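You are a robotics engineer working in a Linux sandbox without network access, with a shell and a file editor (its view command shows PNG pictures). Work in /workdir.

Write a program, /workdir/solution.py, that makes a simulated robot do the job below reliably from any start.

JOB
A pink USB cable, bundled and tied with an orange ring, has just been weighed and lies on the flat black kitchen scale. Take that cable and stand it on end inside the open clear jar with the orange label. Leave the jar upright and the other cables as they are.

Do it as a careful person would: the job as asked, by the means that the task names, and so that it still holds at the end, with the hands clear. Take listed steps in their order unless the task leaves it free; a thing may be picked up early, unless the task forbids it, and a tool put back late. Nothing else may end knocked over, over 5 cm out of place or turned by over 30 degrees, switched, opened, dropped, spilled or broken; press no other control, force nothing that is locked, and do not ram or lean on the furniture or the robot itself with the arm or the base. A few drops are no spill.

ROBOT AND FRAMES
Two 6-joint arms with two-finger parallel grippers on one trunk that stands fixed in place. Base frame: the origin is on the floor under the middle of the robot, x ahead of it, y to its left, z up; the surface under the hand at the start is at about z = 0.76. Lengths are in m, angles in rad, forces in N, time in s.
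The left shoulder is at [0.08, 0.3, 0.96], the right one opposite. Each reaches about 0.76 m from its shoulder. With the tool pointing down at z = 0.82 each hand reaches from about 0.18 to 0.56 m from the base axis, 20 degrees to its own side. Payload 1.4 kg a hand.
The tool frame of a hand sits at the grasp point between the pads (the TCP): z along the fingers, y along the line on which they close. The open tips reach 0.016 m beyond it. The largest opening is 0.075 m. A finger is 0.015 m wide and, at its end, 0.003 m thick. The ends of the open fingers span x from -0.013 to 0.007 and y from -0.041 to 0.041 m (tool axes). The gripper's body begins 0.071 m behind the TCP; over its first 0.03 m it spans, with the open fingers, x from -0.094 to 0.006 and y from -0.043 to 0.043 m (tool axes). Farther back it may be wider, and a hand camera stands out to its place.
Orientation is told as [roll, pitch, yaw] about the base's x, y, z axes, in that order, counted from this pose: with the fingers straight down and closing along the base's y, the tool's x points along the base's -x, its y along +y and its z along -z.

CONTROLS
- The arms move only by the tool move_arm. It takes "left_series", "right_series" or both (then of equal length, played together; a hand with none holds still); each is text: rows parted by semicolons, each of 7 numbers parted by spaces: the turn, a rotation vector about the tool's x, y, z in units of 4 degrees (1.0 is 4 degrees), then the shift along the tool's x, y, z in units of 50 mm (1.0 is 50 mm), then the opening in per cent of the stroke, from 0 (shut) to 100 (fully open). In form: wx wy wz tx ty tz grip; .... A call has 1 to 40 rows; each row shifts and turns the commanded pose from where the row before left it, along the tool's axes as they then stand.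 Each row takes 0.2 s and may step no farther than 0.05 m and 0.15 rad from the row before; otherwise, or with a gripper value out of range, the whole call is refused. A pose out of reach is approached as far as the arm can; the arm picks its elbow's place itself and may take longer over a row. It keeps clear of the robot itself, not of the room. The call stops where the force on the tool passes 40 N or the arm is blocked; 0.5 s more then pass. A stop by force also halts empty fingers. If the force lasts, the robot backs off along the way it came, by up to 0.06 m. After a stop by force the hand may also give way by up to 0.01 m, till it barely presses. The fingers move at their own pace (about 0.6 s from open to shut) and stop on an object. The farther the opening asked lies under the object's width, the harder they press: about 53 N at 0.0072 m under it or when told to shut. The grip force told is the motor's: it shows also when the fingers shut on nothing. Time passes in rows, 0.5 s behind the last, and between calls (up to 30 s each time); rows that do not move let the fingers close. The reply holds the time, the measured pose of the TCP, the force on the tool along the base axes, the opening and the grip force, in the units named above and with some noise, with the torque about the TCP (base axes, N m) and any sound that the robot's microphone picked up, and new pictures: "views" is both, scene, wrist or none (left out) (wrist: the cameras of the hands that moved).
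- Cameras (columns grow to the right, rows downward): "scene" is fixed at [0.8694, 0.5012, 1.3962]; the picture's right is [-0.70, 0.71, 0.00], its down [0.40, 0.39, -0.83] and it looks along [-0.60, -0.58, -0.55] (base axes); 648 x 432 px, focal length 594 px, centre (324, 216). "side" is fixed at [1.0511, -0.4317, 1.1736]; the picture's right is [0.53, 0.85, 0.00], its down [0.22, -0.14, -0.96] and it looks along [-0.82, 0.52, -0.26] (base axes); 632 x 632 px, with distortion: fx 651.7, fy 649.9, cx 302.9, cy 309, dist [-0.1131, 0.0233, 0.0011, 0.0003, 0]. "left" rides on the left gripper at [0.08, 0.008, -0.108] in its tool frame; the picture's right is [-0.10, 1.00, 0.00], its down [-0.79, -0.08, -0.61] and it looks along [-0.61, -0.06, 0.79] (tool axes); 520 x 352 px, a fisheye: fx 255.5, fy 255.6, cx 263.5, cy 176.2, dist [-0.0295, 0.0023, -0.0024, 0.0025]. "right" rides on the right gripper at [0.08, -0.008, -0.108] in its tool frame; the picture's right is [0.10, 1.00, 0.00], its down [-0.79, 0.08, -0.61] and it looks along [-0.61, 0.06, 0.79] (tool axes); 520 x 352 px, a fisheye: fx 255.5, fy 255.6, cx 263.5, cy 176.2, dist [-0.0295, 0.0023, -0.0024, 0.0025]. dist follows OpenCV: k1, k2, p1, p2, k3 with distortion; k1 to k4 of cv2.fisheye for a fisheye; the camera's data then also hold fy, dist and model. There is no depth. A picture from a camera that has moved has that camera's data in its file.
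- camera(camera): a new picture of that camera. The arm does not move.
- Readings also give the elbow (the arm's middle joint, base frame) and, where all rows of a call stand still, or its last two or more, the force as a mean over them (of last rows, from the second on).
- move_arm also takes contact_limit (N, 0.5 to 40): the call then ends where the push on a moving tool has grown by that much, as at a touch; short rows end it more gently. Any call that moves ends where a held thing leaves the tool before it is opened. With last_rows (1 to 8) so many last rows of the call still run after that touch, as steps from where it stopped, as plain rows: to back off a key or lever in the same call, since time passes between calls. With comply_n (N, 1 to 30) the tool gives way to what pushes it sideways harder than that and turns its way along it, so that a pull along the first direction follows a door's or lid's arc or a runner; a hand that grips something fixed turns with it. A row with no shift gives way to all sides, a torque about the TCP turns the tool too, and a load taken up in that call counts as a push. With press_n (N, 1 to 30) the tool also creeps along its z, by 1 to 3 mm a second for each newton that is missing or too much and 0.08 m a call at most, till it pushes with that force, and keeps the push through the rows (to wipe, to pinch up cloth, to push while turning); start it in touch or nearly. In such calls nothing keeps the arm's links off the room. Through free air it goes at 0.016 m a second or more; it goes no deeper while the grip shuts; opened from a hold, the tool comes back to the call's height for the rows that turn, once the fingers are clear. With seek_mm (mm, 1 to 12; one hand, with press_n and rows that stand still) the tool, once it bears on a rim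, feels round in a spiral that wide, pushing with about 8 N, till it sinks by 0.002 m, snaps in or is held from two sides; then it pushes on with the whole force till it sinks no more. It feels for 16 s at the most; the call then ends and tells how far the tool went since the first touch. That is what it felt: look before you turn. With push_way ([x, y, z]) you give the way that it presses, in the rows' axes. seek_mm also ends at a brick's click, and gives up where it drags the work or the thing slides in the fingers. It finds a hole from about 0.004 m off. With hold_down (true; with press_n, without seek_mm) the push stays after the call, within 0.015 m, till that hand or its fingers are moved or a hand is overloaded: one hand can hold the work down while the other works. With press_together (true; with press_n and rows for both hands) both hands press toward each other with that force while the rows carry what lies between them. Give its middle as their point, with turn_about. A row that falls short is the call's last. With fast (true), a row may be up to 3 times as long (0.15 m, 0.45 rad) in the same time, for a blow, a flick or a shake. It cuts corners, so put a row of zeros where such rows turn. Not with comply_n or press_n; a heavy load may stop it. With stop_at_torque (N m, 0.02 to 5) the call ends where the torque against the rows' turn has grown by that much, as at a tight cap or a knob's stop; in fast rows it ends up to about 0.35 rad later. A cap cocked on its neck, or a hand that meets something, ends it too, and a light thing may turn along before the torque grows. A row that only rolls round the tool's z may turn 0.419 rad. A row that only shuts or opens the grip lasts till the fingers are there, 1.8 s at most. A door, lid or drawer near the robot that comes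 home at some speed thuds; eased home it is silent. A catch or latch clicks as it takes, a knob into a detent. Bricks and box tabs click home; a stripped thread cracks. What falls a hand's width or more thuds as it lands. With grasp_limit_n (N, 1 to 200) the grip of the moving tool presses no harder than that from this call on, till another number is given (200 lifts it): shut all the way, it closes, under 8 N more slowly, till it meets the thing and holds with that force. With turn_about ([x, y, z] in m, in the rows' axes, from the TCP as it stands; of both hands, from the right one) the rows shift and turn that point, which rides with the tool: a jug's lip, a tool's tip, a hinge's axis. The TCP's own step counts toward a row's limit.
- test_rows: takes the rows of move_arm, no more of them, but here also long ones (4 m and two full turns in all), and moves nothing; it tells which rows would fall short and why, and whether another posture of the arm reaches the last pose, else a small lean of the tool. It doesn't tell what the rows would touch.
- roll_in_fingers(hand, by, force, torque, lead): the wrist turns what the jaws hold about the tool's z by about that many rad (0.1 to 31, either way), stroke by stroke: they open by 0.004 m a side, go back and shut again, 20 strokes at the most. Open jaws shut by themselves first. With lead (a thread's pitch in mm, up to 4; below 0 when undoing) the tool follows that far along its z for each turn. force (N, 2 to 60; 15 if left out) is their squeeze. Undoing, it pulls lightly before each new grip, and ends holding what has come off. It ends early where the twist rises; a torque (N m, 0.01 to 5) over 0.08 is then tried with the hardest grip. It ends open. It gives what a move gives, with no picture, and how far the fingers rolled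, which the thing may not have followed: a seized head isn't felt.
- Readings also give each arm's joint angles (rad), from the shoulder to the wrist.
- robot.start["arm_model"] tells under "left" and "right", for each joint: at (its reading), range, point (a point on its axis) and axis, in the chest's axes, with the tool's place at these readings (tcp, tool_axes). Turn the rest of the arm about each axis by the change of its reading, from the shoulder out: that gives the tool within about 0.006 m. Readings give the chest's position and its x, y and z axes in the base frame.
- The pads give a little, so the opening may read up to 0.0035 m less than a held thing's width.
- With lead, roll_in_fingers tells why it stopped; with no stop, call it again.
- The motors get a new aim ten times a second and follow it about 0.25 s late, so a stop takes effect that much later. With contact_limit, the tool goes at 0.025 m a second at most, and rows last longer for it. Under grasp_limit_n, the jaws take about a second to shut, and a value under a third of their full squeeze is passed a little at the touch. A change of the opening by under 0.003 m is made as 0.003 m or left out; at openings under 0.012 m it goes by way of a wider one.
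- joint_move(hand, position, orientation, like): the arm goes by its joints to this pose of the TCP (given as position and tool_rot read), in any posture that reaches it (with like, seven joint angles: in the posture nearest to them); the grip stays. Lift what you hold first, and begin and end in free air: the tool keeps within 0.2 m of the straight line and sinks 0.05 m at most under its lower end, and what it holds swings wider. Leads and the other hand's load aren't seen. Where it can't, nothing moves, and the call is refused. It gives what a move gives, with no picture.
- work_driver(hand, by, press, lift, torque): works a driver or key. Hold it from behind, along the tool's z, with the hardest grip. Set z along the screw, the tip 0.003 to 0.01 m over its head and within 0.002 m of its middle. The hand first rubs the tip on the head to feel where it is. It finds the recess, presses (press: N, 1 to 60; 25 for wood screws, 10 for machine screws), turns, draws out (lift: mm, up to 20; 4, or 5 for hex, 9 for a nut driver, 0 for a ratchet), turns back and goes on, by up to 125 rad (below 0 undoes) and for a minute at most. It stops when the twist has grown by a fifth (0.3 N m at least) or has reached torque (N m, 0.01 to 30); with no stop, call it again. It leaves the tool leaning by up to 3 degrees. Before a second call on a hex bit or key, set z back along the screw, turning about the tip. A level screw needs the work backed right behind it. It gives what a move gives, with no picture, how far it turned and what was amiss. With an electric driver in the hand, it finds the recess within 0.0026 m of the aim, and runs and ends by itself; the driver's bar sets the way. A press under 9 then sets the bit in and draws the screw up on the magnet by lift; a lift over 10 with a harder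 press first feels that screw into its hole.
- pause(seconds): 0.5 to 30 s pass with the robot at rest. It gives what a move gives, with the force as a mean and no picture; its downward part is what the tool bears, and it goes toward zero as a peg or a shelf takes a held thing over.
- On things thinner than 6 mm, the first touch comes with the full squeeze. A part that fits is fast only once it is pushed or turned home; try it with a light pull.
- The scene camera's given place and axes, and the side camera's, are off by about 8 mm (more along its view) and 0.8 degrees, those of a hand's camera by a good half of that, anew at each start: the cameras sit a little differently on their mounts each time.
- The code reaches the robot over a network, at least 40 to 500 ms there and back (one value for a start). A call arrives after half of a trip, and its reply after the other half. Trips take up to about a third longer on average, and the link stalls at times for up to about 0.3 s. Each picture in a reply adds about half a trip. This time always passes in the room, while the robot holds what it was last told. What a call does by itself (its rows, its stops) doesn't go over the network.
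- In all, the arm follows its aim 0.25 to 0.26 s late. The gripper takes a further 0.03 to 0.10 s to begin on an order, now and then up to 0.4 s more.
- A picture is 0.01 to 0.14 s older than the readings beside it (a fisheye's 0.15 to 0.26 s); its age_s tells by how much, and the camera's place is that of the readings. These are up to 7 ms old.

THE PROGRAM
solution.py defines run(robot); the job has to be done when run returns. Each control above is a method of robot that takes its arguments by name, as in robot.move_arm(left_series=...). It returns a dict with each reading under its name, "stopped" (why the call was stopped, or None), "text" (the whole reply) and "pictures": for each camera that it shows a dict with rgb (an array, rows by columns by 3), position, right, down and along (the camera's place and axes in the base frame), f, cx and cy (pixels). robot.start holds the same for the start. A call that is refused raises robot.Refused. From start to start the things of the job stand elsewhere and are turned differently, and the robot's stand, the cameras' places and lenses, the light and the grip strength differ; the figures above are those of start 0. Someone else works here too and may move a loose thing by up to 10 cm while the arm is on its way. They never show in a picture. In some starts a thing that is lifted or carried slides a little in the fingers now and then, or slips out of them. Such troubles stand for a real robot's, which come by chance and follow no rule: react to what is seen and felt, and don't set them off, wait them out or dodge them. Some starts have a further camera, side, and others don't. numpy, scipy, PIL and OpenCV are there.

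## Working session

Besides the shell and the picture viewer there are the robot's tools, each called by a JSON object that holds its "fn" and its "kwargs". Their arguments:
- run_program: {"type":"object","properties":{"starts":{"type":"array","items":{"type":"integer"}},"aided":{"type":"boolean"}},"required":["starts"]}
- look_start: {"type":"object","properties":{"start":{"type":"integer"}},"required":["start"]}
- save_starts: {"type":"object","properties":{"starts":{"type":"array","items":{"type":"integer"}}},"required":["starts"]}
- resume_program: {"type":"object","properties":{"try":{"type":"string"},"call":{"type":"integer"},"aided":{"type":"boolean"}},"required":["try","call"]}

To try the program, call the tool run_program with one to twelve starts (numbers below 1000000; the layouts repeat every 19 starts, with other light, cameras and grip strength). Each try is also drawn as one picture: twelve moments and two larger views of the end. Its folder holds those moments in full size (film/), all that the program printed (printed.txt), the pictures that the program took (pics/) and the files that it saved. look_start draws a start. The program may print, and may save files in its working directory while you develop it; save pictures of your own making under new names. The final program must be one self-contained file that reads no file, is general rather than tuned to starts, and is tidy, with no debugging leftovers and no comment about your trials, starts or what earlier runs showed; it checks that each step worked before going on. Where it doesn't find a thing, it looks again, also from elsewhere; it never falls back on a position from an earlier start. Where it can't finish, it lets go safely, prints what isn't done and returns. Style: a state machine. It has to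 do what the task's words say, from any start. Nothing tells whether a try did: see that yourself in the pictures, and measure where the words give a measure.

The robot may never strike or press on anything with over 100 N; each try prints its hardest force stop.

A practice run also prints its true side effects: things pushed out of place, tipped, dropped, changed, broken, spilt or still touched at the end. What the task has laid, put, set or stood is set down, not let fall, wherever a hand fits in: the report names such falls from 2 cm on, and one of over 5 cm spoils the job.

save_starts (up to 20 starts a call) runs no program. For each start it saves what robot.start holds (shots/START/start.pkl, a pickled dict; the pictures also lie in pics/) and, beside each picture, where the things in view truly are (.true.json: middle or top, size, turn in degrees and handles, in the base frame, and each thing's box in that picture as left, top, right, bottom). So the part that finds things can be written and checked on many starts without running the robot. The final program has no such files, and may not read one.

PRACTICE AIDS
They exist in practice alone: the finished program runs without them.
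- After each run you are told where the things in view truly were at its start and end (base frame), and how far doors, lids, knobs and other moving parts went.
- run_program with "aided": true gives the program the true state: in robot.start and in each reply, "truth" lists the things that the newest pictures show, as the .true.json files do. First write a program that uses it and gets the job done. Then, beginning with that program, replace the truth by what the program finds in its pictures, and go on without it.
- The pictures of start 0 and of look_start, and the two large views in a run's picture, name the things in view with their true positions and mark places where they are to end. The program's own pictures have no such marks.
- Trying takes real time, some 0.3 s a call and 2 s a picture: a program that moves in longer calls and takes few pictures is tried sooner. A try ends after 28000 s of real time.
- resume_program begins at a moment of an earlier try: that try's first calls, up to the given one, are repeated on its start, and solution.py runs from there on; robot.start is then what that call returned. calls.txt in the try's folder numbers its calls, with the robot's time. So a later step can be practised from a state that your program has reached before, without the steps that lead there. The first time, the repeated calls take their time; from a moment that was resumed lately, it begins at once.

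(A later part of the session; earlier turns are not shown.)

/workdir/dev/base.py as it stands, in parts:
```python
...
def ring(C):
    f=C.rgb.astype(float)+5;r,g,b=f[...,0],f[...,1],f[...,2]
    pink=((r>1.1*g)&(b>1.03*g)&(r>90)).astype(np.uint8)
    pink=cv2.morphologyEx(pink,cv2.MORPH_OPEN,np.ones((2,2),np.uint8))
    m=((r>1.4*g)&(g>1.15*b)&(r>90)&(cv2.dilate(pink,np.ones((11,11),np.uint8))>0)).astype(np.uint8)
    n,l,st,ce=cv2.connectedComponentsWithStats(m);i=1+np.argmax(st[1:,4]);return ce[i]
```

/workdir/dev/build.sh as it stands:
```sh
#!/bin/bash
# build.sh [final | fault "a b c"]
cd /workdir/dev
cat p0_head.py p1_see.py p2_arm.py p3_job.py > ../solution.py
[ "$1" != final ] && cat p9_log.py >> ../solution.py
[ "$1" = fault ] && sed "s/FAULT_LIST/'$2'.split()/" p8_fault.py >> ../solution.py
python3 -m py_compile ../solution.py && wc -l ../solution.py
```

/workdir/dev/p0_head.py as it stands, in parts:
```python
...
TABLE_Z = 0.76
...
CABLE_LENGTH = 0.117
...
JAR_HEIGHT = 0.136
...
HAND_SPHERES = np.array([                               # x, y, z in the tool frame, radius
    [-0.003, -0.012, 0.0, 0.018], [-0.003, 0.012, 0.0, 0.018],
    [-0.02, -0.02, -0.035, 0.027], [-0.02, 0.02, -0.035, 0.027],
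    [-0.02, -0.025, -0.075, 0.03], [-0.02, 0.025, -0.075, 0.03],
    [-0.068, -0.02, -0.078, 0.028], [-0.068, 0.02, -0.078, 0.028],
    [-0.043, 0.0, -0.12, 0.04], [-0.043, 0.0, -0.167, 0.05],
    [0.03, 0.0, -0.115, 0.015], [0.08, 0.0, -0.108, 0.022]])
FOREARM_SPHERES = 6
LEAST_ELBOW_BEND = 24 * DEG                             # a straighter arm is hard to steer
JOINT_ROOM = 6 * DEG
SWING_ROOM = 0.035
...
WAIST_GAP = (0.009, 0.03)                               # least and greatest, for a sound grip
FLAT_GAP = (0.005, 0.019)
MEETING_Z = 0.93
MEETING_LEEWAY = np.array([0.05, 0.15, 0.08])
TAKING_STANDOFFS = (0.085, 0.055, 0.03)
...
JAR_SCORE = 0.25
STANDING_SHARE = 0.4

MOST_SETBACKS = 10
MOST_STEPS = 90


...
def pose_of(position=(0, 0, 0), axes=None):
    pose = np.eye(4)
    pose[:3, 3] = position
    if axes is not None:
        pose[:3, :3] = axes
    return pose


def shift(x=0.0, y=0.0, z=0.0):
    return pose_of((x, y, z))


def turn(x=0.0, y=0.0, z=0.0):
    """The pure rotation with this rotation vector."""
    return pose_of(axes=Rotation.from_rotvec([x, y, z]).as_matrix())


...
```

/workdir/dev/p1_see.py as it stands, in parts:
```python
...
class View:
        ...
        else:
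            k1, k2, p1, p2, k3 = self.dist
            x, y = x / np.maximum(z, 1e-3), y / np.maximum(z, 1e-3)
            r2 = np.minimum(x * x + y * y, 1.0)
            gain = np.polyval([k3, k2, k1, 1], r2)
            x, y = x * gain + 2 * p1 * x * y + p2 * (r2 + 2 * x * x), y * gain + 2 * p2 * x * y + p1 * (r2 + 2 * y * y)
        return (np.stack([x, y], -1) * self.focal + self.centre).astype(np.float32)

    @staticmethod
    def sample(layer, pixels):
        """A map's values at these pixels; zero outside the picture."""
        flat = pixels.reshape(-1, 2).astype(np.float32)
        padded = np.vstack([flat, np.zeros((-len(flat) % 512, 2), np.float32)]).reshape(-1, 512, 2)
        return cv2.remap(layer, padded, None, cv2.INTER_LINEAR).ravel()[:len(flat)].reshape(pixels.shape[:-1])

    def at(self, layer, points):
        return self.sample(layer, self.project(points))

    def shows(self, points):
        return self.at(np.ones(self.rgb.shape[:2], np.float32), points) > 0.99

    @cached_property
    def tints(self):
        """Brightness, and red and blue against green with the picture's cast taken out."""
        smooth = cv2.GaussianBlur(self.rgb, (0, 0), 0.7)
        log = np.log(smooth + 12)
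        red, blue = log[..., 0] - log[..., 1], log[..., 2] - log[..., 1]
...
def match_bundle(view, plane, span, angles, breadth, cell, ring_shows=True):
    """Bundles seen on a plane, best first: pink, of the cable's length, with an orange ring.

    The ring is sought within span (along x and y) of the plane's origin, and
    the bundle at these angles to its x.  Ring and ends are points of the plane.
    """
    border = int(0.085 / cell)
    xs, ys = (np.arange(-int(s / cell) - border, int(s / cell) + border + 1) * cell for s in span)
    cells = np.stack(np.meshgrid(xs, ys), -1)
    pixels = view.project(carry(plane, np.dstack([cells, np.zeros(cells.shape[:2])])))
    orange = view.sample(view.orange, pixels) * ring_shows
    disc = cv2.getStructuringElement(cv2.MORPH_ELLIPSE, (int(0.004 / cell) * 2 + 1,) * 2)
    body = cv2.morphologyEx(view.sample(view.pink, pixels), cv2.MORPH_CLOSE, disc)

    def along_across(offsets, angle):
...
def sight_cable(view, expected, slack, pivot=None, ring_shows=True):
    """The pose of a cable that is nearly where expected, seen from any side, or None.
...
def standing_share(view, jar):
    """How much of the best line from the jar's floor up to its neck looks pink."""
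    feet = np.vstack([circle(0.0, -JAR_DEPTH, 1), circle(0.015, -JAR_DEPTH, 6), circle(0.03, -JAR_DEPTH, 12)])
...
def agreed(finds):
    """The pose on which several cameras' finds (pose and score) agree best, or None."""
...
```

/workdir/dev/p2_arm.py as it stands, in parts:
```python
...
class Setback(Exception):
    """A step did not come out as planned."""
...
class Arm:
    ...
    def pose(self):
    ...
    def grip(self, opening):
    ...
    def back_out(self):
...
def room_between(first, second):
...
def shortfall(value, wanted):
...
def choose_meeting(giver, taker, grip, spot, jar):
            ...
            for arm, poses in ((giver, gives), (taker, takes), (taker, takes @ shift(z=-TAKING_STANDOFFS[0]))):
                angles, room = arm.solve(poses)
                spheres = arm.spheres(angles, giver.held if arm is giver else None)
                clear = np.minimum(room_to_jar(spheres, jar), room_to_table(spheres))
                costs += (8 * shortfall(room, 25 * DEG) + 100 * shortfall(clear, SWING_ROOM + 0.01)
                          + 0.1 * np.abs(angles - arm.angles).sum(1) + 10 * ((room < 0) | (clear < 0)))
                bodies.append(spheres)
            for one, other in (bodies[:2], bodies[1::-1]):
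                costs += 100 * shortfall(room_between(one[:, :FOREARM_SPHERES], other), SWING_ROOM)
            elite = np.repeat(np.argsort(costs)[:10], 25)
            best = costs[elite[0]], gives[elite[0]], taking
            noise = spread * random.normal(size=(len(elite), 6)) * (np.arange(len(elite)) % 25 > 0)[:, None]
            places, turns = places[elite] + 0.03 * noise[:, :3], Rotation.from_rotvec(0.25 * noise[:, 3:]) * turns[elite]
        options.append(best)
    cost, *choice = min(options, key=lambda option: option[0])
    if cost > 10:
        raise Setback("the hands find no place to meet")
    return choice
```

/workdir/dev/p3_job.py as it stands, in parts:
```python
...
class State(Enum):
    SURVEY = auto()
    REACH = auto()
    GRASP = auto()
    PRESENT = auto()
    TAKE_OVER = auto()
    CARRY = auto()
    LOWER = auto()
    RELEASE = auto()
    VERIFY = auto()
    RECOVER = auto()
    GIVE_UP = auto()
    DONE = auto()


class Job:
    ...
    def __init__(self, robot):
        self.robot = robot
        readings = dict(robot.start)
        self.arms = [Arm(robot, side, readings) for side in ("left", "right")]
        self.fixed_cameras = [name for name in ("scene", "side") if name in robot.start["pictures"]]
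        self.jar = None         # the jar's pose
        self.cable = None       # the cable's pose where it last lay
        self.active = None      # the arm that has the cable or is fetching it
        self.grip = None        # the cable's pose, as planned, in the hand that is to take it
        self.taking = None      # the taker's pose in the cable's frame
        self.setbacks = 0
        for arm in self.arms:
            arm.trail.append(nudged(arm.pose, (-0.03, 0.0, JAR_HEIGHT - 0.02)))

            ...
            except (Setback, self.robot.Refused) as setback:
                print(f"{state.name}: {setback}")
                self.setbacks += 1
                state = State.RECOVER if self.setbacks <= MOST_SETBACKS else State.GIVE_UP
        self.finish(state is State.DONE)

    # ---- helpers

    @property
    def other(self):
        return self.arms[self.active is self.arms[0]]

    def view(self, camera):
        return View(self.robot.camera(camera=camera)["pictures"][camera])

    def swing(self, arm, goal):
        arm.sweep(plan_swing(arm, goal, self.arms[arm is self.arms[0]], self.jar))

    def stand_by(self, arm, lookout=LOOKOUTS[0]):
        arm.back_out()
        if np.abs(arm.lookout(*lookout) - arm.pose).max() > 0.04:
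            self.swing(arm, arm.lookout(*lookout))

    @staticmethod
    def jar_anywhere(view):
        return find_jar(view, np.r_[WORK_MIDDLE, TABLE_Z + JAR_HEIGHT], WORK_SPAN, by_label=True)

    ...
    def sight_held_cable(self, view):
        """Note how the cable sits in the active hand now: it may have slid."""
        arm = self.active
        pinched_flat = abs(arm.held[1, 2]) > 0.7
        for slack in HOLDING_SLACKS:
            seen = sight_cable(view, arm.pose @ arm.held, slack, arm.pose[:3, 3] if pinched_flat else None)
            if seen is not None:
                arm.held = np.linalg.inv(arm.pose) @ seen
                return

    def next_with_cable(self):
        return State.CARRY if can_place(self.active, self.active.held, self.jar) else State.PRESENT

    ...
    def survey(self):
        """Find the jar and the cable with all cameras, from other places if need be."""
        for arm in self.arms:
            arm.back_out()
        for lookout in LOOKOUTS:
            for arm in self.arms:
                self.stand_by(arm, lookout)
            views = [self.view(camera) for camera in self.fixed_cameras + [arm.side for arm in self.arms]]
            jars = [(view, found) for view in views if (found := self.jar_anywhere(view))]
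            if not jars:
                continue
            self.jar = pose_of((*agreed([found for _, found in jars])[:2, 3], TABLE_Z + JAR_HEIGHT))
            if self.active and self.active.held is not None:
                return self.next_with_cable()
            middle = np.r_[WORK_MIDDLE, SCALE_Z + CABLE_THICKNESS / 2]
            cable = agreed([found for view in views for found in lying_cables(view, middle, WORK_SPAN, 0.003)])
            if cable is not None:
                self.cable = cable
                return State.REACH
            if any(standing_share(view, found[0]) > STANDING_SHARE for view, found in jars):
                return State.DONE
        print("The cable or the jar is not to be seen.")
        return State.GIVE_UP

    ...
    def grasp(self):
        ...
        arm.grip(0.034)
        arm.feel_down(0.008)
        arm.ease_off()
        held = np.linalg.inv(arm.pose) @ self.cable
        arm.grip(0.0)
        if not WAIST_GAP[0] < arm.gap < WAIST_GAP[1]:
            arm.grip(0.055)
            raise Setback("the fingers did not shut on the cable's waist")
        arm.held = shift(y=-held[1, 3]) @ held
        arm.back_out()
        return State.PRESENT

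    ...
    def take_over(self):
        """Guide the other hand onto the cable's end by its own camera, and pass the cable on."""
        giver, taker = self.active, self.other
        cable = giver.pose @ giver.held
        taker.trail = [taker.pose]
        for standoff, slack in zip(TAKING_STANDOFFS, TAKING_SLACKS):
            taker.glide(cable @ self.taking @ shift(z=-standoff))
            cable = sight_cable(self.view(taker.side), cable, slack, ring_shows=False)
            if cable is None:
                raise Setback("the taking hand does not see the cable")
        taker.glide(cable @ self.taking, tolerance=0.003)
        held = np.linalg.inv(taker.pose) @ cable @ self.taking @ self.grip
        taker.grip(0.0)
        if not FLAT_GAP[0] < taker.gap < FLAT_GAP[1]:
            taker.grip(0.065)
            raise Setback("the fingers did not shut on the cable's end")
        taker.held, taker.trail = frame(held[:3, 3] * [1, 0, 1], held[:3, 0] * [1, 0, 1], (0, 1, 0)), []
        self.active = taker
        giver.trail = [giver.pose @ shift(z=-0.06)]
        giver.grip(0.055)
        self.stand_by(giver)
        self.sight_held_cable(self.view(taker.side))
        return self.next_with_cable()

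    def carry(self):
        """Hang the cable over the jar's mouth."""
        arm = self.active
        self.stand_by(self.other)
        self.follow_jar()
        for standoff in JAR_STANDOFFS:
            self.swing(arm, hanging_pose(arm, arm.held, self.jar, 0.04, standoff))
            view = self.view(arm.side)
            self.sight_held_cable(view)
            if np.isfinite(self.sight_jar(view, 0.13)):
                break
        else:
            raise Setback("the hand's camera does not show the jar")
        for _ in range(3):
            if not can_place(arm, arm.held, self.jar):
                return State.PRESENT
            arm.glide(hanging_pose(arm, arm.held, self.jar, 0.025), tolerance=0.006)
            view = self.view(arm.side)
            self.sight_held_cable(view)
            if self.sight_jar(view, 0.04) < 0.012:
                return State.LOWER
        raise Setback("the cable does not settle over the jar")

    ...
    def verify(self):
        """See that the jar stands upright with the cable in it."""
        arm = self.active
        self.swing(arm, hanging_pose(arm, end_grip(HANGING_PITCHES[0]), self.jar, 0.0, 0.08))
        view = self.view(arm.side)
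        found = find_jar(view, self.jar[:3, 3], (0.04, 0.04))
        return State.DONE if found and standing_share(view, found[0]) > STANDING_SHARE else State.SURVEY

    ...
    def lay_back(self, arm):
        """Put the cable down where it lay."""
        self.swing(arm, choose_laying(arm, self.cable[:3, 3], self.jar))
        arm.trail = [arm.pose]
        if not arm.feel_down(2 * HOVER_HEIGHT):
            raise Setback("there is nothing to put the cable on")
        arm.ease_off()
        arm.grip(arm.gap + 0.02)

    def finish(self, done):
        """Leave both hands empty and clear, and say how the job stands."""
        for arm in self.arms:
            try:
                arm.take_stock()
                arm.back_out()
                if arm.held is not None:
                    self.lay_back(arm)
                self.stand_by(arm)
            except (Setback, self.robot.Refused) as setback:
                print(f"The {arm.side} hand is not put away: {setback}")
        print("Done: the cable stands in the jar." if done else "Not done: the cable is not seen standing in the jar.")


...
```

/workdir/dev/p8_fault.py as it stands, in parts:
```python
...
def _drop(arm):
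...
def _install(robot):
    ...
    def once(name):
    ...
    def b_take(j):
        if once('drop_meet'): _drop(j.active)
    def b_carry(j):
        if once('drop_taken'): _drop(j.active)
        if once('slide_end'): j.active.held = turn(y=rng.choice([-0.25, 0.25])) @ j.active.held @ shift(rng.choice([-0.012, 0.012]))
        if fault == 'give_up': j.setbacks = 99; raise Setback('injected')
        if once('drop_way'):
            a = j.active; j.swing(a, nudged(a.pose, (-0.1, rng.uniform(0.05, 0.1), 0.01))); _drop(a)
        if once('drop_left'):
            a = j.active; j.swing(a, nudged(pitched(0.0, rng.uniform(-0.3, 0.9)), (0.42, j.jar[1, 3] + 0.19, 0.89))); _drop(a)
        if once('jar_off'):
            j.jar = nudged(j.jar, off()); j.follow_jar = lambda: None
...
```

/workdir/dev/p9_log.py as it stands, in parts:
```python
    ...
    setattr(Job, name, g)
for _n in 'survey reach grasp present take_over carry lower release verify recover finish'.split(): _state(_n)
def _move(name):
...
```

```bash
cd /workdir/dev; cp p?_*.py /tmp/; python3 - <<'E'
def sub(f,a,b,n=1):
    s=open(f).read(); assert s.count(a)==n,(f,a,s.count(a)); open(f,'w').write(s.replace(a,b))
# constants
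sub('p0_head.py','FOREARM_SPHERES = 6\n','FOREARM_SPHERES = 6\nHAND_BODY = slice(FOREARM_SPHERES + 2, FOREARM_SPHERES + len(HAND_SPHERES))     # among an arm\'s spheres\n')
sub('p0_head.py','FLAT_GAP = (0.005, 0.019)\n','FLAT_GAP = (0.005, 0.019)\nON_EDGE_GAP = 0.016                                     # a waist this thin is pinched by its flat faces\n')
sub('p0_head.py','STANDING_SHARE = 0.4','STANDING_SHARE = 0.55')
sub('p0_head.py','MOST_SETBACKS = 10\n','MOST_SETBACKS = 10\nSETBACKS_PER_GRIP = 4                                   # then the cable is put down and taken anew\n')
# meeting
sub('p2_arm.py','''                costs += 100 * shortfall(room_between(one[:, :FOREARM_SPHERES], other), SWING_ROOM)
''','''                costs += 100 * shortfall(room_between(one[:, :FOREARM_SPHERES], other), SWING_ROOM)
            costs += 300 * shortfall(room_between(bodies[0][:, HAND_BODY], bodies[1][:, HAND_BODY]), 0.025)
''')
# docstrings
sub('p1_see.py','''    the bundle at these angles to its x.  Ring and ends are points of the plane.
''','''    the bundle at these angles to its x.  Ring and ends are points of the plane.
    A ring that does not show is taken to lie midway between the ends.
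''')
# job
sub('p3_job.py','''        pinched_flat = abs(arm.held[1, 2]) > 0.7
''','''        by_its_end = abs(arm.held[:3, 3] @ arm.held[:3, 0]) > CABLE_LENGTH / 5
''')
sub('p3_job.py','arm.pose[:3, 3] if pinched_flat else None','arm.pose[:3, 3] if by_its_end else None')
sub('p3_job.py','''        arm.held = shift(y=-held[1, 3]) @ held
''','''        arm.held = shift(y=-held[1, 3]) @ held @ turn(x=np.pi / 2 * (arm.gap < ON_EDGE_GAP))
''')
sub('p3_job.py','''            cable = sight_cable(self.view(taker.side), cable, slack, ring_shows=False)
            if cable is None:
                raise Setback("the taking hand does not see the cable")
''','''            cable = self.sight_offered_cable(self.view(taker.side), cable, slack)
''')
sub('p3_job.py','''    def next_with_cable(self):
''','''    @staticmethod
    def sight_offered_cable(view, expected, slack):
        """The pose of the cable in the other hand, whose fingers may hide the ring."""
        for ring_shows in (True, False):
            seen = sight_cable(view, expected, slack, ring_shows=ring_shows)
            if seen is not None:
                return seen
        raise Setback("the taking hand does not see the cable")

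    def next_with_cable(self):
''')
sub('p3_job.py','''            jars = [(view, found) for view in views if (found := self.jar_anywhere(view))]
            if not jars:
                continue
            self.jar = pose_of((*agreed([found for _, found in jars])[:2, 3], TABLE_Z + JAR_HEIGHT))
            if self.active and self.active.held is not None:
                return self.next_with_cable()
''','''            jar = agreed([found for view in views if (found := self.jar_anywhere(view))])
            if jar is None:
                continue
            self.jar = pose_of((*jar[:2, 3], TABLE_Z + JAR_HEIGHT))
            if self.holding:
                return self.next_with_cable() if self.setbacks % SETBACKS_PER_GRIP else State.LAY_BACK
''')
sub('p3_job.py','''            if any(standing_share(view, found[0]) > STANDING_SHARE for view, found in jars):
                return State.DONE
''','')
sub('p3_job.py','''    def view(self, camera):
''','''    @property
    def holding(self):
        return self.active is not None and self.active.held is not None

    def view(self, camera):
''')
sub('p3_job.py','''        self.setbacks = 0
''','''        self.may_be_in_jar = False
        self.setbacks = 0
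''')
sub('p3_job.py','''        """Hang the cable over the jar's mouth."""
        arm = self.active
''','''        """Hang the cable over the jar's mouth."""
        arm = self.active
        self.may_be_in_jar = True
''')
sub('p3_job.py','''        """See that the jar stands upright with the cable in it."""
        arm = self.active
''','''        """See that the jar stands upright with the cable in it."""
        arm = self.active
        self.may_be_in_jar = False
''')
sub('p3_job.py','''            arm.back_out()
        return State.SURVEY

    def lay_back(self, arm):
        """Put the cable down where it lay."""
''','''            arm.back_out()
        return State.VERIFY if self.may_be_in_jar and not self.holding else State.SURVEY

    def lay_back(self):
        """Put the cable down where it lay."""
        arm = self.active
''')
sub('p3_job.py','''        arm.grip(arm.gap + 0.02)

''','''        arm.grip(arm.gap + 0.02)
        return State.SURVEY

''')
sub('p3_job.py','self.lay_back(arm)','self.lay_back()')
sub('p3_job.py','''    RECOVER = auto()
''','''    RECOVER = auto()
    LAY_BACK = auto()
''')
sub('p9_log.py','verify recover finish','verify recover lay_back finish')
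sub('p8_fault.py','''        if once('drop_meet'): _drop(j.active)
''','''        if once('drop_meet'): _drop(j.active)
        if once('fresh_waist'): j.setbacks = 3; raise Setback('injected')
''')
sub('p8_fault.py','''        if once('drop_taken'): _drop(j.active)
''','''        if once('drop_taken'): _drop(j.active)
        if once('fresh_end'): j.setbacks = 3; raise Setback('injected')
''')
E
./build.sh fault "drop_lift drop_meet drop_taken drop_left drop_over jar_off cable_off give_up"; cat ../runs/013_start3[2-9]/printed.txt | grep FAULT
```

```text
1230 ../solution.py
FAULT drop_lift True
FAULT drop_meet True
FAULT drop_taken True
FAULT drop_left True
FAULT drop_over True
FAULT give_up True
FAULT jar_off True
FAULT cable_off True
```

```bash
cd /workdir/dev; ./build.sh fault "drop_over drop_way jar_late cable_late slide_waist slide_end no_side fresh_waist fresh_end drop_meet drop_way drop_left"
```

```text
1230 ../solution.py
```

{"fn": "run_program", "kwargs": {"starts": [33,34,35,36,37,38,39,40,41,42,43,44], "aided": true}}

```text
start 33: the program ran to its end; ended at 203 s after 146 calls; force stops 0; side effects: none; picture: runs/014_start33/film.png
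truly, at the start (base frame, m): pink tied USB cable middle [0.567, -0.149, 0.785], turned -90.0 degrees; clear cable jar middle [0.492, 0.204, 0.828], turned -59.0 degrees; kitchen scale tare button middle [0.464, -0.205, 0.779], slid to -0.0 (shut 0.0, open 0.002); kitchen scale middle [0.55, -0.15, 0.769], turned -90.0 degrees; copper wool tip cleaner middle [0.72, 0.143, 0.776], turned -90.0 degrees; holder jaw middle [0.754, 0.218, 0.776], slid to -0.0 (shut 0.0, open 0.03); circuit board holder middle [0.755, 0.217, 0.769], turned -112.0 degrees; green small USB plug middle [0.687, -0.084, 0.764], turned -122.0 degrees; rosin dish middle [0.761, 0.273, 0.763], turned -90.0 degrees; glass dipping dish middle [0.75, -0.185, 0.77], turned -90.0 degrees; soldering iron cord middle [0.795, -0.319, 0.768]; loose orange rubber ring middle [0.757, -0.125, 0.761]; copper wire spool middle [0.809, 0.364, 0.775], turned -90.0 degrees; green wide USB plug middle [0.691, -0.005, 0.763], turned 114.0 degrees; green untied USB cable middle [0.739, -0.05, 0.764]
truly, at the end (base frame, m): pink tied USB cable middle [0.477, 0.21, 0.821], turned -14.0 degrees; clear cable jar middle [0.492, 0.204, 0.828], turned -59.0 degrees; kitchen scale tare button middle [0.464, -0.205, 0.779], slid to -0.0 (shut 0.0, open 0.002); kitchen scale middle [0.55, -0.15, 0.769], turned -90.0 degrees
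truly, parts that move: kitchen scale tare button slides from 0 (shut) to 2 (open) mm: -0 at the start, -0 to -0 on the way, -0 at the end; holder jaw slides from 0 (shut) to 30 (open) mm: -0 at the start, -0 to -0 on the way, -0 at the end; lamp shade turns from -25 (shut) to 35 (open) degrees: -0 at the start, -0 to -0 on the way, -0 at the end
FAULT drop_meet True
TAKE_OVER: the taking hand does not see the cable
Done: the cable stands in the jar.

start 34: the program ran to its end; ended at 78 s after 49 calls; force stops 0; side effects: hank pink on the floor; hank pink was dropped, not set down; picture: runs/014_start34/film.png
truly, at the start (base frame, m): pink tied USB cable middle [0.517, -0.149, 0.785], turned -90.0 degrees; clear cable jar middle [0.462, 0.138, 0.828], turned 111.0 degrees; kitchen scale tare button middle [0.414, -0.205, 0.779], slid to -0.0 (shut 0.0, open 0.002); kitchen scale middle [0.5, -0.15, 0.769], turned -90.0 degrees; copper wool tip cleaner middle [0.67, 0.143, 0.776], turned -90.0 degrees; holder jaw middle [0.704, 0.218, 0.776], slid to -0.0 (shut 0.0, open 0.03); circuit board holder middle [0.705, 0.217, 0.769], turned -112.0 degrees; rosin dish middle [0.711, 0.273, 0.763], turned -90.0 degrees; glass dipping dish middle [0.7, -0.185, 0.77], turned -90.0 degrees; green small USB plug middle [0.637, -0.084, 0.764], turned -122.0 degrees; soldering iron cord middle [0.745, -0.319, 0.768]; loose orange rubber ring middle [0.707, -0.125, 0.761]; copper wire spool middle [0.759, 0.364, 0.775], turned -90.0 degrees; green wide USB plug middle [0.641, -0.005, 0.763], turned 114.0 degrees; green untied USB cable middle [0.689, -0.05, 0.764]; paste pot lid middle [0.801, 0.266, 0.784], turned -90.0 degrees
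truly, at the end (base frame, m): pink tied USB cable middle [0.165, -0.206, 0.007], turned 119.0 degrees; clear cable jar middle [0.462, 0.138, 0.828], turned 111.0 degrees; kitchen scale tare button middle [0.414, -0.205, 0.779], slid to -0.0 (shut 0.0, open 0.002); kitchen scale middle [0.5, -0.15, 0.769], turned -90.0 degrees; copper wool tip cleaner middle [0.67, 0.143, 0.776], turned -90.0 degrees; holder jaw middle [0.704, 0.218, 0.776], slid to -0.0 (shut 0.0, open 0.03); circuit board holder middle [0.705, 0.217, 0.769], turned -112.0 degrees; green small USB plug middle [0.637, -0.084, 0.764], turned -122.0 degrees; rosin dish middle [0.711, 0.273, 0.763], turned -90.0 degrees; glass dipping dish middle [0.7, -0.185, 0.77], turned -90.0 degrees
truly, parts that move: kitchen scale tare button slides from 0 (shut) to 2 (open) mm: -0 at the start, -0 to -0 on the way, -0 at the end; holder jaw slides from 0 (shut) to 30 (open) mm: -0 at the start, -0 to -0 on the way, -0 at the end
FAULT drop_way True
CARRY: the cable has slipped out of the left hand
Done: the cable stands in the jar.

start 35: the program ran to its end; ended at 163 s after 115 calls; force stops 0; side effects: none; picture: runs/014_start35/film.png
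truly, at the start (base frame, m): pink tied USB cable middle [0.517, -0.149, 0.785], turned -90.0 degrees; clear cable jar middle [0.426, 0.137, 0.828], turned -122.0 degrees; kitchen scale tare button middle [0.414, -0.205, 0.779], slid to -0.0 (shut 0.0, open 0.002); kitchen scale middle [0.5, -0.15, 0.769], turned -90.0 degrees; copper wool tip cleaner middle [0.67, 0.143, 0.776], turned -90.0 degrees; holder jaw middle [0.704, 0.218, 0.776], slid to -0.0 (shut 0.0, open 0.03); rosin dish middle [0.711, 0.273, 0.763], turned -90.0 degrees; circuit board holder middle [0.705, 0.217, 0.769], turned -112.0 degrees; glass dipping dish middle [0.7, -0.185, 0.77], turned -90.0 degrees; green small USB plug middle [0.637, -0.084, 0.764], turned -122.0 degrees; soldering iron cord middle [0.745, -0.319, 0.768]; copper wire spool middle [0.759, 0.364, 0.775], turned -90.0 degrees; green wide USB plug middle [0.641, -0.005, 0.763], turned 114.0 degrees; green untied USB cable middle [0.689, -0.05, 0.764]; paste pot lid middle [0.801, 0.266, 0.784], turned -90.0 degrees; blue small USB plug middle [0.754, -0.125, 0.764], turned -112.0 degrees
truly, at the end (base frame, m): pink tied USB cable middle [0.423, 0.134, 0.813], turned -133.0 degrees; clear cable jar middle [0.425, 0.137, 0.828], turned -122.0 degrees; kitchen scale tare button middle [0.414, -0.205, 0.779], slid to -0.0 (shut 0.0, open 0.002); kitchen scale middle [0.5, -0.15, 0.769], turned -90.0 degrees; copper wool tip cleaner middle [0.67, 0.143, 0.776], turned -90.0 degrees; holder jaw middle [0.704, 0.218, 0.776], slid to -0.0 (shut 0.0, open 0.03); green small USB plug middle [0.637, -0.084, 0.764], turned -122.0 degrees; circuit board holder middle [0.705, 0.217, 0.769], turned -112.0 degrees; rosin dish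 middle [0.711, 0.273, 0.763], turned -90.0 degrees; glass dipping dish middle [0.7, -0.185, 0.77], turned -90.0 degrees
truly, parts that move: kitchen scale tare button slides from 0 (shut) to 2 (open) mm: -0 at the start, -0 to -0 on the way, -0 at the end; holder jaw slides from 0 (shut) to 30 (open) mm: -0 at the start, -0 to -0 on the way, -0 at the end; straight tweezers leaf turns from 0 (shut) to 3 (open) degrees: -0 at the start, -0 to -0 on the way, -0 at the end
FAULT drop_left True
CARRY: the cable has slipped out of the left hand
Done: the cable stands in the jar.

start 36: the program ran to its end; ended at 93 s after 60 calls; force stops 0; side effects: none; picture: runs/014_start36/film.png
truly, at the start (base frame, m): pink tied USB cable middle [0.467, -0.199, 0.785], turned -90.0 degrees; clear cable jar middle [0.449, 0.021, 0.828], turned 70.0 degrees; kitchen scale tare button middle [0.364, -0.255, 0.779], slid to -0.0 (shut 0.0, open 0.002); kitchen scale middle [0.45, -0.2, 0.769], turned -90.0 degrees; green small USB plug middle [0.587, -0.134, 0.764], turned -122.0 degrees; glass dipping dish middle [0.65, -0.235, 0.77], turned -90.0 degrees; rosin dish middle [0.661, 0.223, 0.763], turned -90.0 degrees; holder jaw middle [0.654, 0.168, 0.776], slid to -0.0 (shut 0.0, open 0.03); circuit board holder middle [0.655, 0.167, 0.769], turned -112.0 degrees; loose orange rubber ring middle [0.657, -0.175, 0.761]; copper wool tip cleaner middle [0.62, 0.093, 0.776], turned -90.0 degrees; soldering iron cord middle [0.695, -0.369, 0.768]; copper wire spool middle [0.709, 0.314, 0.775], turned -90.0 degrees; green wide USB plug middle [0.591, -0.055, 0.763], turned 114.0 degrees; green untied USB cable middle [0.639, -0.1, 0.764]; blue small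 USB plug middle [0.704, -0.175, 0.764], turned -112.0 degrees
truly, at the end (base frame, m): pink tied USB cable middle [0.443, 0.027, 0.817], turned -34.0 degrees; clear cable jar middle [0.442, 0.025, 0.828], turned 69.0 degrees; kitchen scale tare button middle [0.364, -0.255, 0.779], slid to -0.0 (shut 0.0, open 0.002); kitchen scale middle [0.45, -0.2, 0.769], turned -90.0 degrees; green small USB plug middle [0.587, -0.134, 0.764], turned -122.0 degrees; glass dipping dish middle [0.65, -0.235, 0.77], turned -90.0 degrees; holder jaw middle [0.654, 0.168, 0.776], slid to -0.0 (shut 0.0, open 0.03); rosin dish middle [0.661, 0.223, 0.763], turned -90.0 degrees; copper wool tip cleaner middle [0.62, 0.093, 0.776], turned -90.0 degrees; circuit board holder middle [0.655, 0.167, 0.769], turned -112.0 degrees; loose orange rubber ring middle [0.657, -0.175, 0.761]; green wide USB plug middle [0.591, -0.055, 0.763], turned 114.0 degrees; green untied USB cable middle [0.639, -0.1, 0.764]; soldering iron cord middle [0.695, -0.369, 0.768]; copper wire spool middle [0.709, 0.314, 0.775], turned -90.0 degrees; blue small USB plug middle [0.704, -0.175, 0.764], turned -112.0 degrees
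truly, parts that move: kitchen scale tare button slides from 0 (shut) to 2 (open) mm: -0 at the start, -0 to -0 on the way, -0 at the end; holder jaw slides from 0 (shut) to 30 (open) mm: -0 at the start, -0 to -0 on the way, -0 at the end; lamp shade turns from -25 (shut) to 35 (open) degrees: -0 at the start, -0 to -0 on the way, -0 at the end
FAULT drop_over True
LOWER: the cable has slipped out of the left hand
Done: the cable stands in the jar.

start 37: the program ran to its end; ended at 106 s after 75 calls; force stops 0; side effects: hank pink on the floor; picture: runs/014_start37/film.png
truly, at the start (base frame, m): pink tied USB cable middle [0.467, -0.099, 0.785], turned -90.0 degrees; clear cable jar middle [0.437, 0.16, 0.828], turned 98.0 degrees; kitchen scale tare button middle [0.364, -0.155, 0.779], slid to -0.0 (shut 0.0, open 0.002); kitchen scale middle [0.45, -0.1, 0.769], turned -90.0 degrees; copper wool tip cleaner middle [0.62, 0.193, 0.776], turned -90.0 degrees; holder jaw middle [0.654, 0.268, 0.776], slid to -0.0 (shut 0.0, open 0.03); circuit board holder middle [0.655, 0.267, 0.769], turned -112.0 degrees; rosin dish middle [0.661, 0.323, 0.763], turned -90.0 degrees; soldering iron cord middle [0.695, -0.269, 0.768]; glass dipping dish middle [0.65, -0.135, 0.77], turned -90.0 degrees; green wide USB plug middle [0.591, 0.045, 0.763], turned 114.0 degrees; copper wire spool middle [0.709, 0.414, 0.775], turned -90.0 degrees; green small USB plug middle [0.587, -0.034, 0.764], turned -122.0 degrees; paste pot lid middle [0.751, 0.316, 0.784], turned -90.0 degrees; loose orange rubber ring middle [0.657, -0.075, 0.761]; green solder spool middle [0.743, 0.26, 0.775], turned -110.0 degrees
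truly, at the end (base frame, m): clear cable jar middle [0.437, 0.16, 0.828], turned 98.0 degrees; kitchen scale tare button middle [0.364, -0.155, 0.779], slid to -0.0 (shut 0.0, open 0.002); kitchen scale middle [0.45, -0.1, 0.769], turned -90.0 degrees; copper wool tip cleaner middle [0.62, 0.193, 0.776], turned -90.0 degrees; holder jaw middle [0.654, 0.268, 0.776], slid to -0.0 (shut 0.0, open 0.03); circuit board holder middle [0.655, 0.267, 0.769], turned -112.0 degrees; rosin dish middle [0.661, 0.323, 0.763], turned -90.0 degrees; glass dipping dish middle [0.65, -0.135, 0.77], turned -90.0 degrees; green wide USB plug middle [0.591, 0.045, 0.763], turned 114.0 degrees; soldering iron cord middle [0.695, -0.269, 0.768]; green small USB plug middle [0.587, -0.034, 0.764], turned -122.0 degrees; loose orange rubber ring middle [0.657, -0.075, 0.761]; copper wire spool middle [0.709, 0.414, 0.775], turned -90.0 degrees
truly, parts that move: kitchen scale tare button slides from 0 (shut) to 2 (open) mm: -0 at the start, -0 to -0 on the way, -0 at the end; holder jaw slides from 0 (shut) to 30 (open) mm: -0 at the start, -0 to -0 on the way, -0 at the end; lamp shade turns from -25 (shut) to 35 (open) degrees: -0 at the start, -0 to -0 on the way, -0 at the end
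FAULT drop_way True
CARRY: the cable has slipped out of the left hand
The cable or the jar is not to be seen.
Not done: the cable is not seen standing in the jar.

start 38: the program ran to its end; ended at 140 s after 87 calls; force stops 0; side effects: none; picture: runs/014_start38/film.png
truly, at the start (base frame, m): pink tied USB cable middle [0.517, -0.149, 0.785], turned -90.0 degrees; clear cable jar middle [0.534, 0.206, 0.828], turned -128.0 degrees; kitchen scale tare button middle [0.414, -0.205, 0.779], slid to -0.0 (shut 0.0, open 0.002); kitchen scale middle [0.5, -0.15, 0.769], turned -90.0 degrees; copper wool tip cleaner middle [0.67, 0.143, 0.776], turned -90.0 degrees; holder jaw middle [0.704, 0.218, 0.776], slid to -0.0 (shut 0.0, open 0.03); rosin dish middle [0.711, 0.273, 0.763], turned -90.0 degrees; circuit board holder middle [0.705, 0.217, 0.769], turned -112.0 degrees; glass dipping dish middle [0.7, -0.185, 0.77], turned -90.0 degrees; green small USB plug middle [0.637, -0.084, 0.764], turned -122.0 degrees; soldering iron cord middle [0.745, -0.319, 0.768]; loose orange rubber ring middle [0.707, -0.125, 0.761]; copper wire spool middle [0.759, 0.364, 0.775], turned -90.0 degrees; green wide USB plug middle [0.641, -0.005, 0.763], turned 114.0 degrees; green untied USB cable middle [0.689, -0.05, 0.764]; paste pot lid middle [0.801, 0.266, 0.784], turned -90.0 degrees
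truly, at the end (base frame, m): pink tied USB cable middle [0.554, 0.203, 0.821], turned 171.0 degrees; clear cable jar middle [0.534, 0.206, 0.828], turned -128.0 degrees; kitchen scale tare button middle [0.414, -0.205, 0.779], slid to -0.0 (shut 0.0, open 0.002); kitchen scale middle [0.5, -0.15, 0.769], turned -90.0 degrees; copper wool tip cleaner middle [0.67, 0.143, 0.776], turned -90.0 degrees; holder jaw middle [0.704, 0.218, 0.776], slid to -0.0 (shut 0.0, open 0.03); green small USB plug middle [0.637, -0.084, 0.764], turned -122.0 degrees; circuit board holder middle [0.705, 0.217, 0.769], turned -112.0 degrees; rosin dish middle [0.711, 0.273, 0.763], turned -90.0 degrees; glass dipping dish middle [0.7, -0.185, 0.77], turned -90.0 degrees
truly, parts that move: kitchen scale tare button slides from 0 (shut) to 2 (open) mm: -0 at the start, -0 to -0 on the way, -0 at the end; holder jaw slides from 0 (shut) to 30 (open) mm: -0 at the start, -0 to -0 on the way, -0 at the end; lamp shade turns from -25 (shut) to 35 (open) degrees: -0 at the start, -0 to -0 on the way, -0 at the end
FAULT jar_late True
LOWER: the cable meets the jar's rim
Done: the cable stands in the jar.

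start 39: the program ran to its end; ended at 109 s after 69 calls; force stops 0; side effects: none; picture: runs/014_start39/film.png
truly, at the start (base frame, m): pink tied USB cable middle [0.517, -0.149, 0.785], turned -90.0 degrees; clear cable jar middle [0.464, 0.081, 0.828], turned -144.0 degrees; kitchen scale tare button middle [0.414, -0.205, 0.779], slid to -0.0 (shut 0.0, open 0.002); kitchen scale middle [0.5, -0.15, 0.769], turned -90.0 degrees; copper wool tip cleaner middle [0.67, 0.143, 0.776], turned -90.0 degrees; holder jaw middle [0.704, 0.218, 0.776], slid to -0.0 (shut 0.0, open 0.03); circuit board holder middle [0.705, 0.217, 0.769], turned -112.0 degrees; rosin dish middle [0.711, 0.273, 0.763], turned -90.0 degrees; glass dipping dish middle [0.7, -0.185, 0.77], turned -90.0 degrees; green small USB plug middle [0.637, -0.084, 0.764], turned -122.0 degrees; soldering iron cord middle [0.745, -0.319, 0.768]; loose orange rubber ring middle [0.707, -0.125, 0.761]; copper wire spool middle [0.759, 0.364, 0.775], turned -90.0 degrees; green wide USB plug middle [0.641, -0.005, 0.763], turned 114.0 degrees; green untied USB cable middle [0.689, -0.05, 0.764]; paste pot lid middle [0.801, 0.266, 0.784], turned -90.0 degrees
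truly, at the end (base frame, m): pink tied USB cable middle [0.48, 0.075, 0.821], turned 153.0 degrees; clear cable jar middle [0.464, 0.081, 0.828], turned -144.0 degrees; kitchen scale tare button middle [0.414, -0.205, 0.779], slid to -0.0 (shut 0.0, open 0.002); kitchen scale middle [0.5, -0.15, 0.769], turned -90.0 degrees; copper wool tip cleaner middle [0.67, 0.143, 0.776], turned -90.0 degrees; holder jaw middle [0.704, 0.218, 0.776], slid to -0.0 (shut 0.0, open 0.03); green small USB plug middle [0.637, -0.084, 0.764], turned -122.0 degrees; circuit board holder middle [0.705, 0.217, 0.769], turned -112.0 degrees; glass dipping dish middle [0.7, -0.185, 0.77], turned -90.0 degrees; rosin dish middle [0.711, 0.273, 0.763], turned -90.0 degrees
truly, parts that move: kitchen scale tare button slides from 0 (shut) to 2 (open) mm: -0 at the start, -0 to -0 on the way, -0 at the end; holder jaw slides from 0 (shut) to 30 (open) mm: -0 at the start, -0 to -0 on the way, -0 at the end; lamp shade turns from -25 (shut) to 35 (open) degrees: -0 at the start, -0 to -0 on the way, -0 at the end
FAULT cable_late True
Done: the cable stands in the jar.

start 40: the program ran to its end; ended at 337 s after 223 calls; force stops 0; side effects: none; picture: runs/014_start40/film.png
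truly, at the start (base frame, m): pink tied USB cable middle [0.567, -0.099, 0.785], turned -90.0 degrees; clear cable jar middle [0.501, 0.216, 0.828], turned 102.0 degrees; kitchen scale tare button middle [0.464, -0.155, 0.779], slid to -0.0 (shut 0.0, open 0.002); kitchen scale middle [0.55, -0.1, 0.769], turned -90.0 degrees; copper wool tip cleaner middle [0.72, 0.193, 0.776], turned -90.0 degrees; holder jaw middle [0.754, 0.268, 0.776], slid to -0.0 (shut 0.0, open 0.03); circuit board holder middle [0.755, 0.267, 0.769], turned -112.0 degrees; rosin dish middle [0.761, 0.323, 0.763], turned -90.0 degrees; glass dipping dish middle [0.75, -0.135, 0.77], turned -90.0 degrees; green wide USB plug middle [0.691, 0.045, 0.763], turned 114.0 degrees; soldering iron cord middle [0.795, -0.269, 0.768]; green small USB plug middle [0.687, -0.034, 0.764], turned -122.0 degrees; copper wire spool middle [0.809, 0.414, 0.775], turned -90.0 degrees; loose orange rubber ring middle [0.757, -0.075, 0.761]
truly, at the end (base frame, m): pink tied USB cable middle [0.606, -0.093, 0.785], turned -120.0 degrees; clear cable jar middle [0.501, 0.216, 0.828], turned 102.0 degrees; kitchen scale tare button middle [0.464, -0.155, 0.779], slid to -0.0 (shut 0.0, open 0.002); kitchen scale middle [0.55, -0.1, 0.769], turned -90.0 degrees; copper wool tip cleaner middle [0.72, 0.193, 0.776], turned -90.0 degrees
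truly, parts that move: kitchen scale tare button slides from 0 (shut) to 2 (open) mm: -0 at the start, -0 to -0 on the way, -0 at the end; holder jaw slides from 0 (shut) to 30 (open) mm: -0 at the start, -0 to -0 on the way, -0 at the end
FAULT slide_waist True
GRASP: the right arm was stopped: stopped in row 3 (right hand): the held thing left the tool; the commanded pose is now the measured one
GRASP: the finger tips do not get beside the ring
GRASP: the finger tips do not get beside the ring
GRASP: the finger tips do not get beside the ring
GRASP: the finger tips do not get beside the ring
GRASP: the fingers did not shut on the cable's waist
REACH: no hand can get at the cable
REACH: no hand can get at the cable
REACH: no hand can get at the cable
REACH: no hand can get at the cable
REACH: no hand can get at the cable
Not done: the cable is not seen standing in the jar.

start 41: the program ran to its end; ended at 111 s after 71 calls; force stops 0; side effects: none; picture: runs/014_start41/film.png
truly, at the start (base frame, m): pink tied USB cable middle [0.467, -0.099, 0.785], turned -90.0 degrees; clear cable jar middle [0.491, 0.106, 0.828], turned -162.0 degrees; kitchen scale tare button middle [0.364, -0.155, 0.779], slid to -0.0 (shut 0.0, open 0.002); kitchen scale middle [0.45, -0.1, 0.769], turned -90.0 degrees; copper wool tip cleaner middle [0.62, 0.193, 0.776], turned -90.0 degrees; holder jaw middle [0.654, 0.268, 0.776], slid to -0.0 (shut 0.0, open 0.03); circuit board holder middle [0.655, 0.267, 0.769], turned -112.0 degrees; rosin dish middle [0.661, 0.323, 0.763], turned -90.0 degrees; soldering iron cord middle [0.695, -0.269, 0.768]; glass dipping dish middle [0.65, -0.135, 0.77], turned -90.0 degrees; green small USB plug middle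 [0.587, -0.034, 0.764], turned -122.0 degrees; green wide USB plug middle [0.591, 0.045, 0.763], turned 114.0 degrees; copper wire spool middle [0.709, 0.414, 0.775], turned -90.0 degrees; loose orange rubber ring middle [0.657, -0.075, 0.761]; paste pot lid middle [0.751, 0.316, 0.784], turned -90.0 degrees; green solder spool middle [0.743, 0.26, 0.775], turned -110.0 degrees
truly, at the end (base frame, m): pink tied USB cable middle [0.481, 0.113, 0.818], turned 154.0 degrees; clear cable jar middle [0.491, 0.106, 0.828], turned -162.0 degrees; kitchen scale tare button middle [0.364, -0.155, 0.779], slid to -0.0 (shut 0.0, open 0.002); kitchen scale middle [0.45, -0.1, 0.769], turned -90.0 degrees; copper wool tip cleaner middle [0.62, 0.193, 0.776], turned -90.0 degrees; holder jaw middle [0.654, 0.268, 0.776], slid to -0.0 (shut 0.0, open 0.03); circuit board holder middle [0.655, 0.267, 0.769], turned -112.0 degrees; glass dipping dish middle [0.65, -0.135, 0.77], turned -90.0 degrees; rosin dish middle [0.661, 0.323, 0.763], turned -90.0 degrees; soldering iron cord middle [0.695, -0.269, 0.768]; green small USB plug middle [0.587, -0.034, 0.764], turned -122.0 degrees; green wide USB plug middle [0.591, 0.045, 0.763], turned 114.0 degrees; loose orange rubber ring middle [0.657, -0.075, 0.761]
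truly, parts that move: kitchen scale tare button slides from 0 (shut) to 2 (open) mm: -0 at the start, -0 to -0 on the way, -0 at the end; holder jaw slides from 0 (shut) to 30 (open) mm: -0 at the start, -0 to -0 on the way, -0 at the end; lamp shade turns from -25 (shut) to 35 (open) degrees: -0 at the start, -0 to -0 on the way, -0 at the end
FAULT slide_end True
Done: the cable stands in the jar.

start 42: the program ran to its end; ended at 99 s after 68 calls; force stops 0; side effects: none; picture: runs/014_start42/film.png
truly, at the start (base frame, m): pink tied USB cable middle [0.517, -0.149, 0.785], turned -90.0 degrees; clear cable jar middle [0.455, 0.125, 0.828], turned 91.0 degrees; kitchen scale tare button middle [0.414, -0.205, 0.779], slid to -0.0 (shut 0.0, open 0.002); kitchen scale middle [0.5, -0.15, 0.769], turned -90.0 degrees; copper wool tip cleaner middle [0.67, 0.143, 0.776], turned -90.0 degrees; holder jaw middle [0.704, 0.218, 0.776], slid to -0.0 (shut 0.0, open 0.03); circuit board holder middle [0.705, 0.217, 0.769], turned -112.0 degrees; rosin dish middle [0.711, 0.273, 0.763], turned -90.0 degrees; glass dipping dish middle [0.7, -0.185, 0.77], turned -90.0 degrees; green small USB plug middle [0.637, -0.084, 0.764], turned -122.0 degrees; soldering iron cord middle [0.745, -0.319, 0.768]; loose orange rubber ring middle [0.707, -0.125, 0.761]; copper wire spool middle [0.759, 0.364, 0.775], turned -90.0 degrees; green wide USB plug middle [0.641, -0.005, 0.763], turned 114.0 degrees; green untied USB cable middle [0.689, -0.05, 0.764]; paste pot lid middle [0.801, 0.266, 0.784], turned -90.0 degrees
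truly, at the end (base frame, m): pink tied USB cable middle [0.471, 0.115, 0.821], turned 152.0 degrees; clear cable jar middle [0.456, 0.125, 0.828], turned 91.0 degrees; kitchen scale tare button middle [0.414, -0.205, 0.779], slid to -0.0 (shut 0.0, open 0.002); kitchen scale middle [0.5, -0.15, 0.769], turned -90.0 degrees; copper wool tip cleaner middle [0.67, 0.143, 0.776], turned -90.0 degrees; holder jaw middle [0.704, 0.218, 0.776], slid to -0.0 (shut 0.0, open 0.03); green small USB plug middle [0.637, -0.084, 0.764], turned -122.0 degrees; circuit board holder middle [0.705, 0.217, 0.769], turned -112.0 degrees; rosin dish middle [0.711, 0.273, 0.763], turned -90.0 degrees; glass dipping dish middle [0.7, -0.185, 0.77], turned -90.0 degrees
truly, parts that move: kitchen scale tare button slides from 0 (shut) to 2 (open) mm: -0 at the start, -0 to -0 on the way, -0 at the end; holder jaw slides from 0 (shut) to 30 (open) mm: -0 at the start, -0 to -0 on the way, -0 at the end; lamp shade turns from -25 (shut) to 35 (open) degrees: -0 at the start, -0 to -0 on the way, -0 at the end
FAULT no_side True
Done: the cable stands in the jar.

start 43: the program ran to its end; ended at 173 s after 117 calls; force stops 0; side effects: none; picture: runs/014_start43/film.png
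truly, at the start (base frame, m): pink tied USB cable middle [0.517, -0.149, 0.785], turned -90.0 degrees; clear cable jar middle [0.485, 0.07, 0.828], turned -20.0 degrees; kitchen scale tare button middle [0.414, -0.205, 0.779], slid to -0.0 (shut 0.0, open 0.002); kitchen scale middle [0.5, -0.15, 0.769], turned -90.0 degrees; copper wool tip cleaner middle [0.67, 0.143, 0.776], turned -90.0 degrees; holder jaw middle [0.704, 0.218, 0.776], slid to -0.0 (shut 0.0, open 0.03); circuit board holder middle [0.705, 0.217, 0.769], turned -112.0 degrees; rosin dish middle [0.711, 0.273, 0.763], turned -90.0 degrees; glass dipping dish middle [0.7, -0.185, 0.77], turned -90.0 degrees; green small USB plug middle [0.637, -0.084, 0.764], turned -122.0 degrees; soldering iron cord middle [0.745, -0.319, 0.768]; loose orange rubber ring middle [0.707, -0.125, 0.761]; copper wire spool middle [0.759, 0.364, 0.775], turned -90.0 degrees; green wide USB plug middle [0.641, -0.005, 0.763], turned 114.0 degrees; green untied USB cable middle [0.689, -0.05, 0.764]; blue small USB plug middle [0.754, -0.125, 0.764], turned -112.0 degrees
truly, at the end (base frame, m): pink tied USB cable middle [0.468, 0.08, 0.82], turned 151.0 degrees; clear cable jar middle [0.485, 0.07, 0.828], turned -20.0 degrees; kitchen scale tare button middle [0.414, -0.205, 0.779], slid to -0.0 (shut 0.0, open 0.002); kitchen scale middle [0.5, -0.15, 0.769], turned -90.0 degrees; green small USB plug middle [0.637, -0.084, 0.764], turned -122.0 degrees; copper wool tip cleaner middle [0.67, 0.143, 0.776], turned -90.0 degrees; holder jaw middle [0.704, 0.218, 0.776], slid to -0.0 (shut 0.0, open 0.03); glass dipping dish middle [0.7, -0.185, 0.77], turned -90.0 degrees; circuit board holder middle [0.705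, 0.217, 0.769], turned -112.0 degrees; rosin dish middle [0.711, 0.273, 0.763], turned -90.0 degrees
truly, parts that move: kitchen scale tare button slides from 0 (shut) to 2 (open) mm: -0 at the start, -0 to -0 on the way, -0 at the end; holder jaw slides from 0 (shut) to 30 (open) mm: -0 at the start, -0 to -0 on the way, -0 at the end; lamp shade turns from -25 (shut) to 35 (open) degrees: -0 at the start, -0 to -0 on the way, -0 at the end
FAULT fresh_waist True
TAKE_OVER: injected
Done: the cable stands in the jar.

start 44: the program ran to its end; ended at 207 s after 128 calls; force stops 0; side effects: none; picture: runs/014_start44/film.png
truly, at the start (base frame, m): pink tied USB cable middle [0.517, -0.149, 0.785], turned -90.0 degrees; clear cable jar middle [0.529, 0.198, 0.828], turned -89.0 degrees; kitchen scale tare button middle [0.414, -0.205, 0.779], slid to -0.0 (shut 0.0, open 0.002); kitchen scale middle [0.5, -0.15, 0.769], turned -90.0 degrees; copper wool tip cleaner middle [0.67, 0.143, 0.776], turned -90.0 degrees; holder jaw middle [0.704, 0.218, 0.776], slid to -0.0 (shut 0.0, open 0.03); circuit board holder middle [0.705, 0.217, 0.769], turned -112.0 degrees; rosin dish middle [0.711, 0.273, 0.763], turned -90.0 degrees; glass dipping dish middle [0.7, -0.185, 0.77], turned -90.0 degrees; green small USB plug middle [0.637, -0.084, 0.764], turned -122.0 degrees; soldering iron cord middle [0.745, -0.319, 0.768]; loose orange rubber ring middle [0.707, -0.125, 0.761]; copper wire spool middle [0.759, 0.364, 0.775], turned -90.0 degrees; green wide USB plug middle [0.641, -0.005, 0.763], turned 114.0 degrees; green untied USB cable middle [0.689, -0.05, 0.764]; paste pot lid middle [0.801, 0.266, 0.784], turned -90.0 degrees
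truly, at the end (base frame, m): pink tied USB cable middle [0.547, 0.194, 0.821], turned 167.0 degrees; clear cable jar middle [0.529, 0.198, 0.828], turned -89.0 degrees; kitchen scale tare button middle [0.414, -0.205, 0.779], slid to -0.0 (shut 0.0, open 0.002); kitchen scale middle [0.5, -0.15, 0.769], turned -90.0 degrees; copper wool tip cleaner middle [0.67, 0.143, 0.776], turned -90.0 degrees; green small USB plug middle [0.637, -0.084, 0.764], turned -122.0 degrees; holder jaw middle [0.704, 0.218, 0.776], slid to -0.0 (shut 0.0, open 0.03); circuit board holder middle [0.705, 0.217, 0.769], turned -112.0 degrees; glass dipping dish middle [0.7, -0.185, 0.77], turned -90.0 degrees; rosin dish middle [0.711, 0.273, 0.763], turned -90.0 degrees
truly, parts that move: kitchen scale tare button slides from 0 (shut) to 2 (open) mm: -0 at the start, -0 to -0 on the way, -0 at the end; holder jaw slides from 0 (shut) to 30 (open) mm: -0 at the start, -0 to -0 on the way, -0 at the end; lamp shade turns from -25 (shut) to 35 (open) degrees: -0 at the start, -0 to -0 on the way, -0 at the end
FAULT fresh_end True
CARRY: injected
Done: the cable stands in the jar.
```

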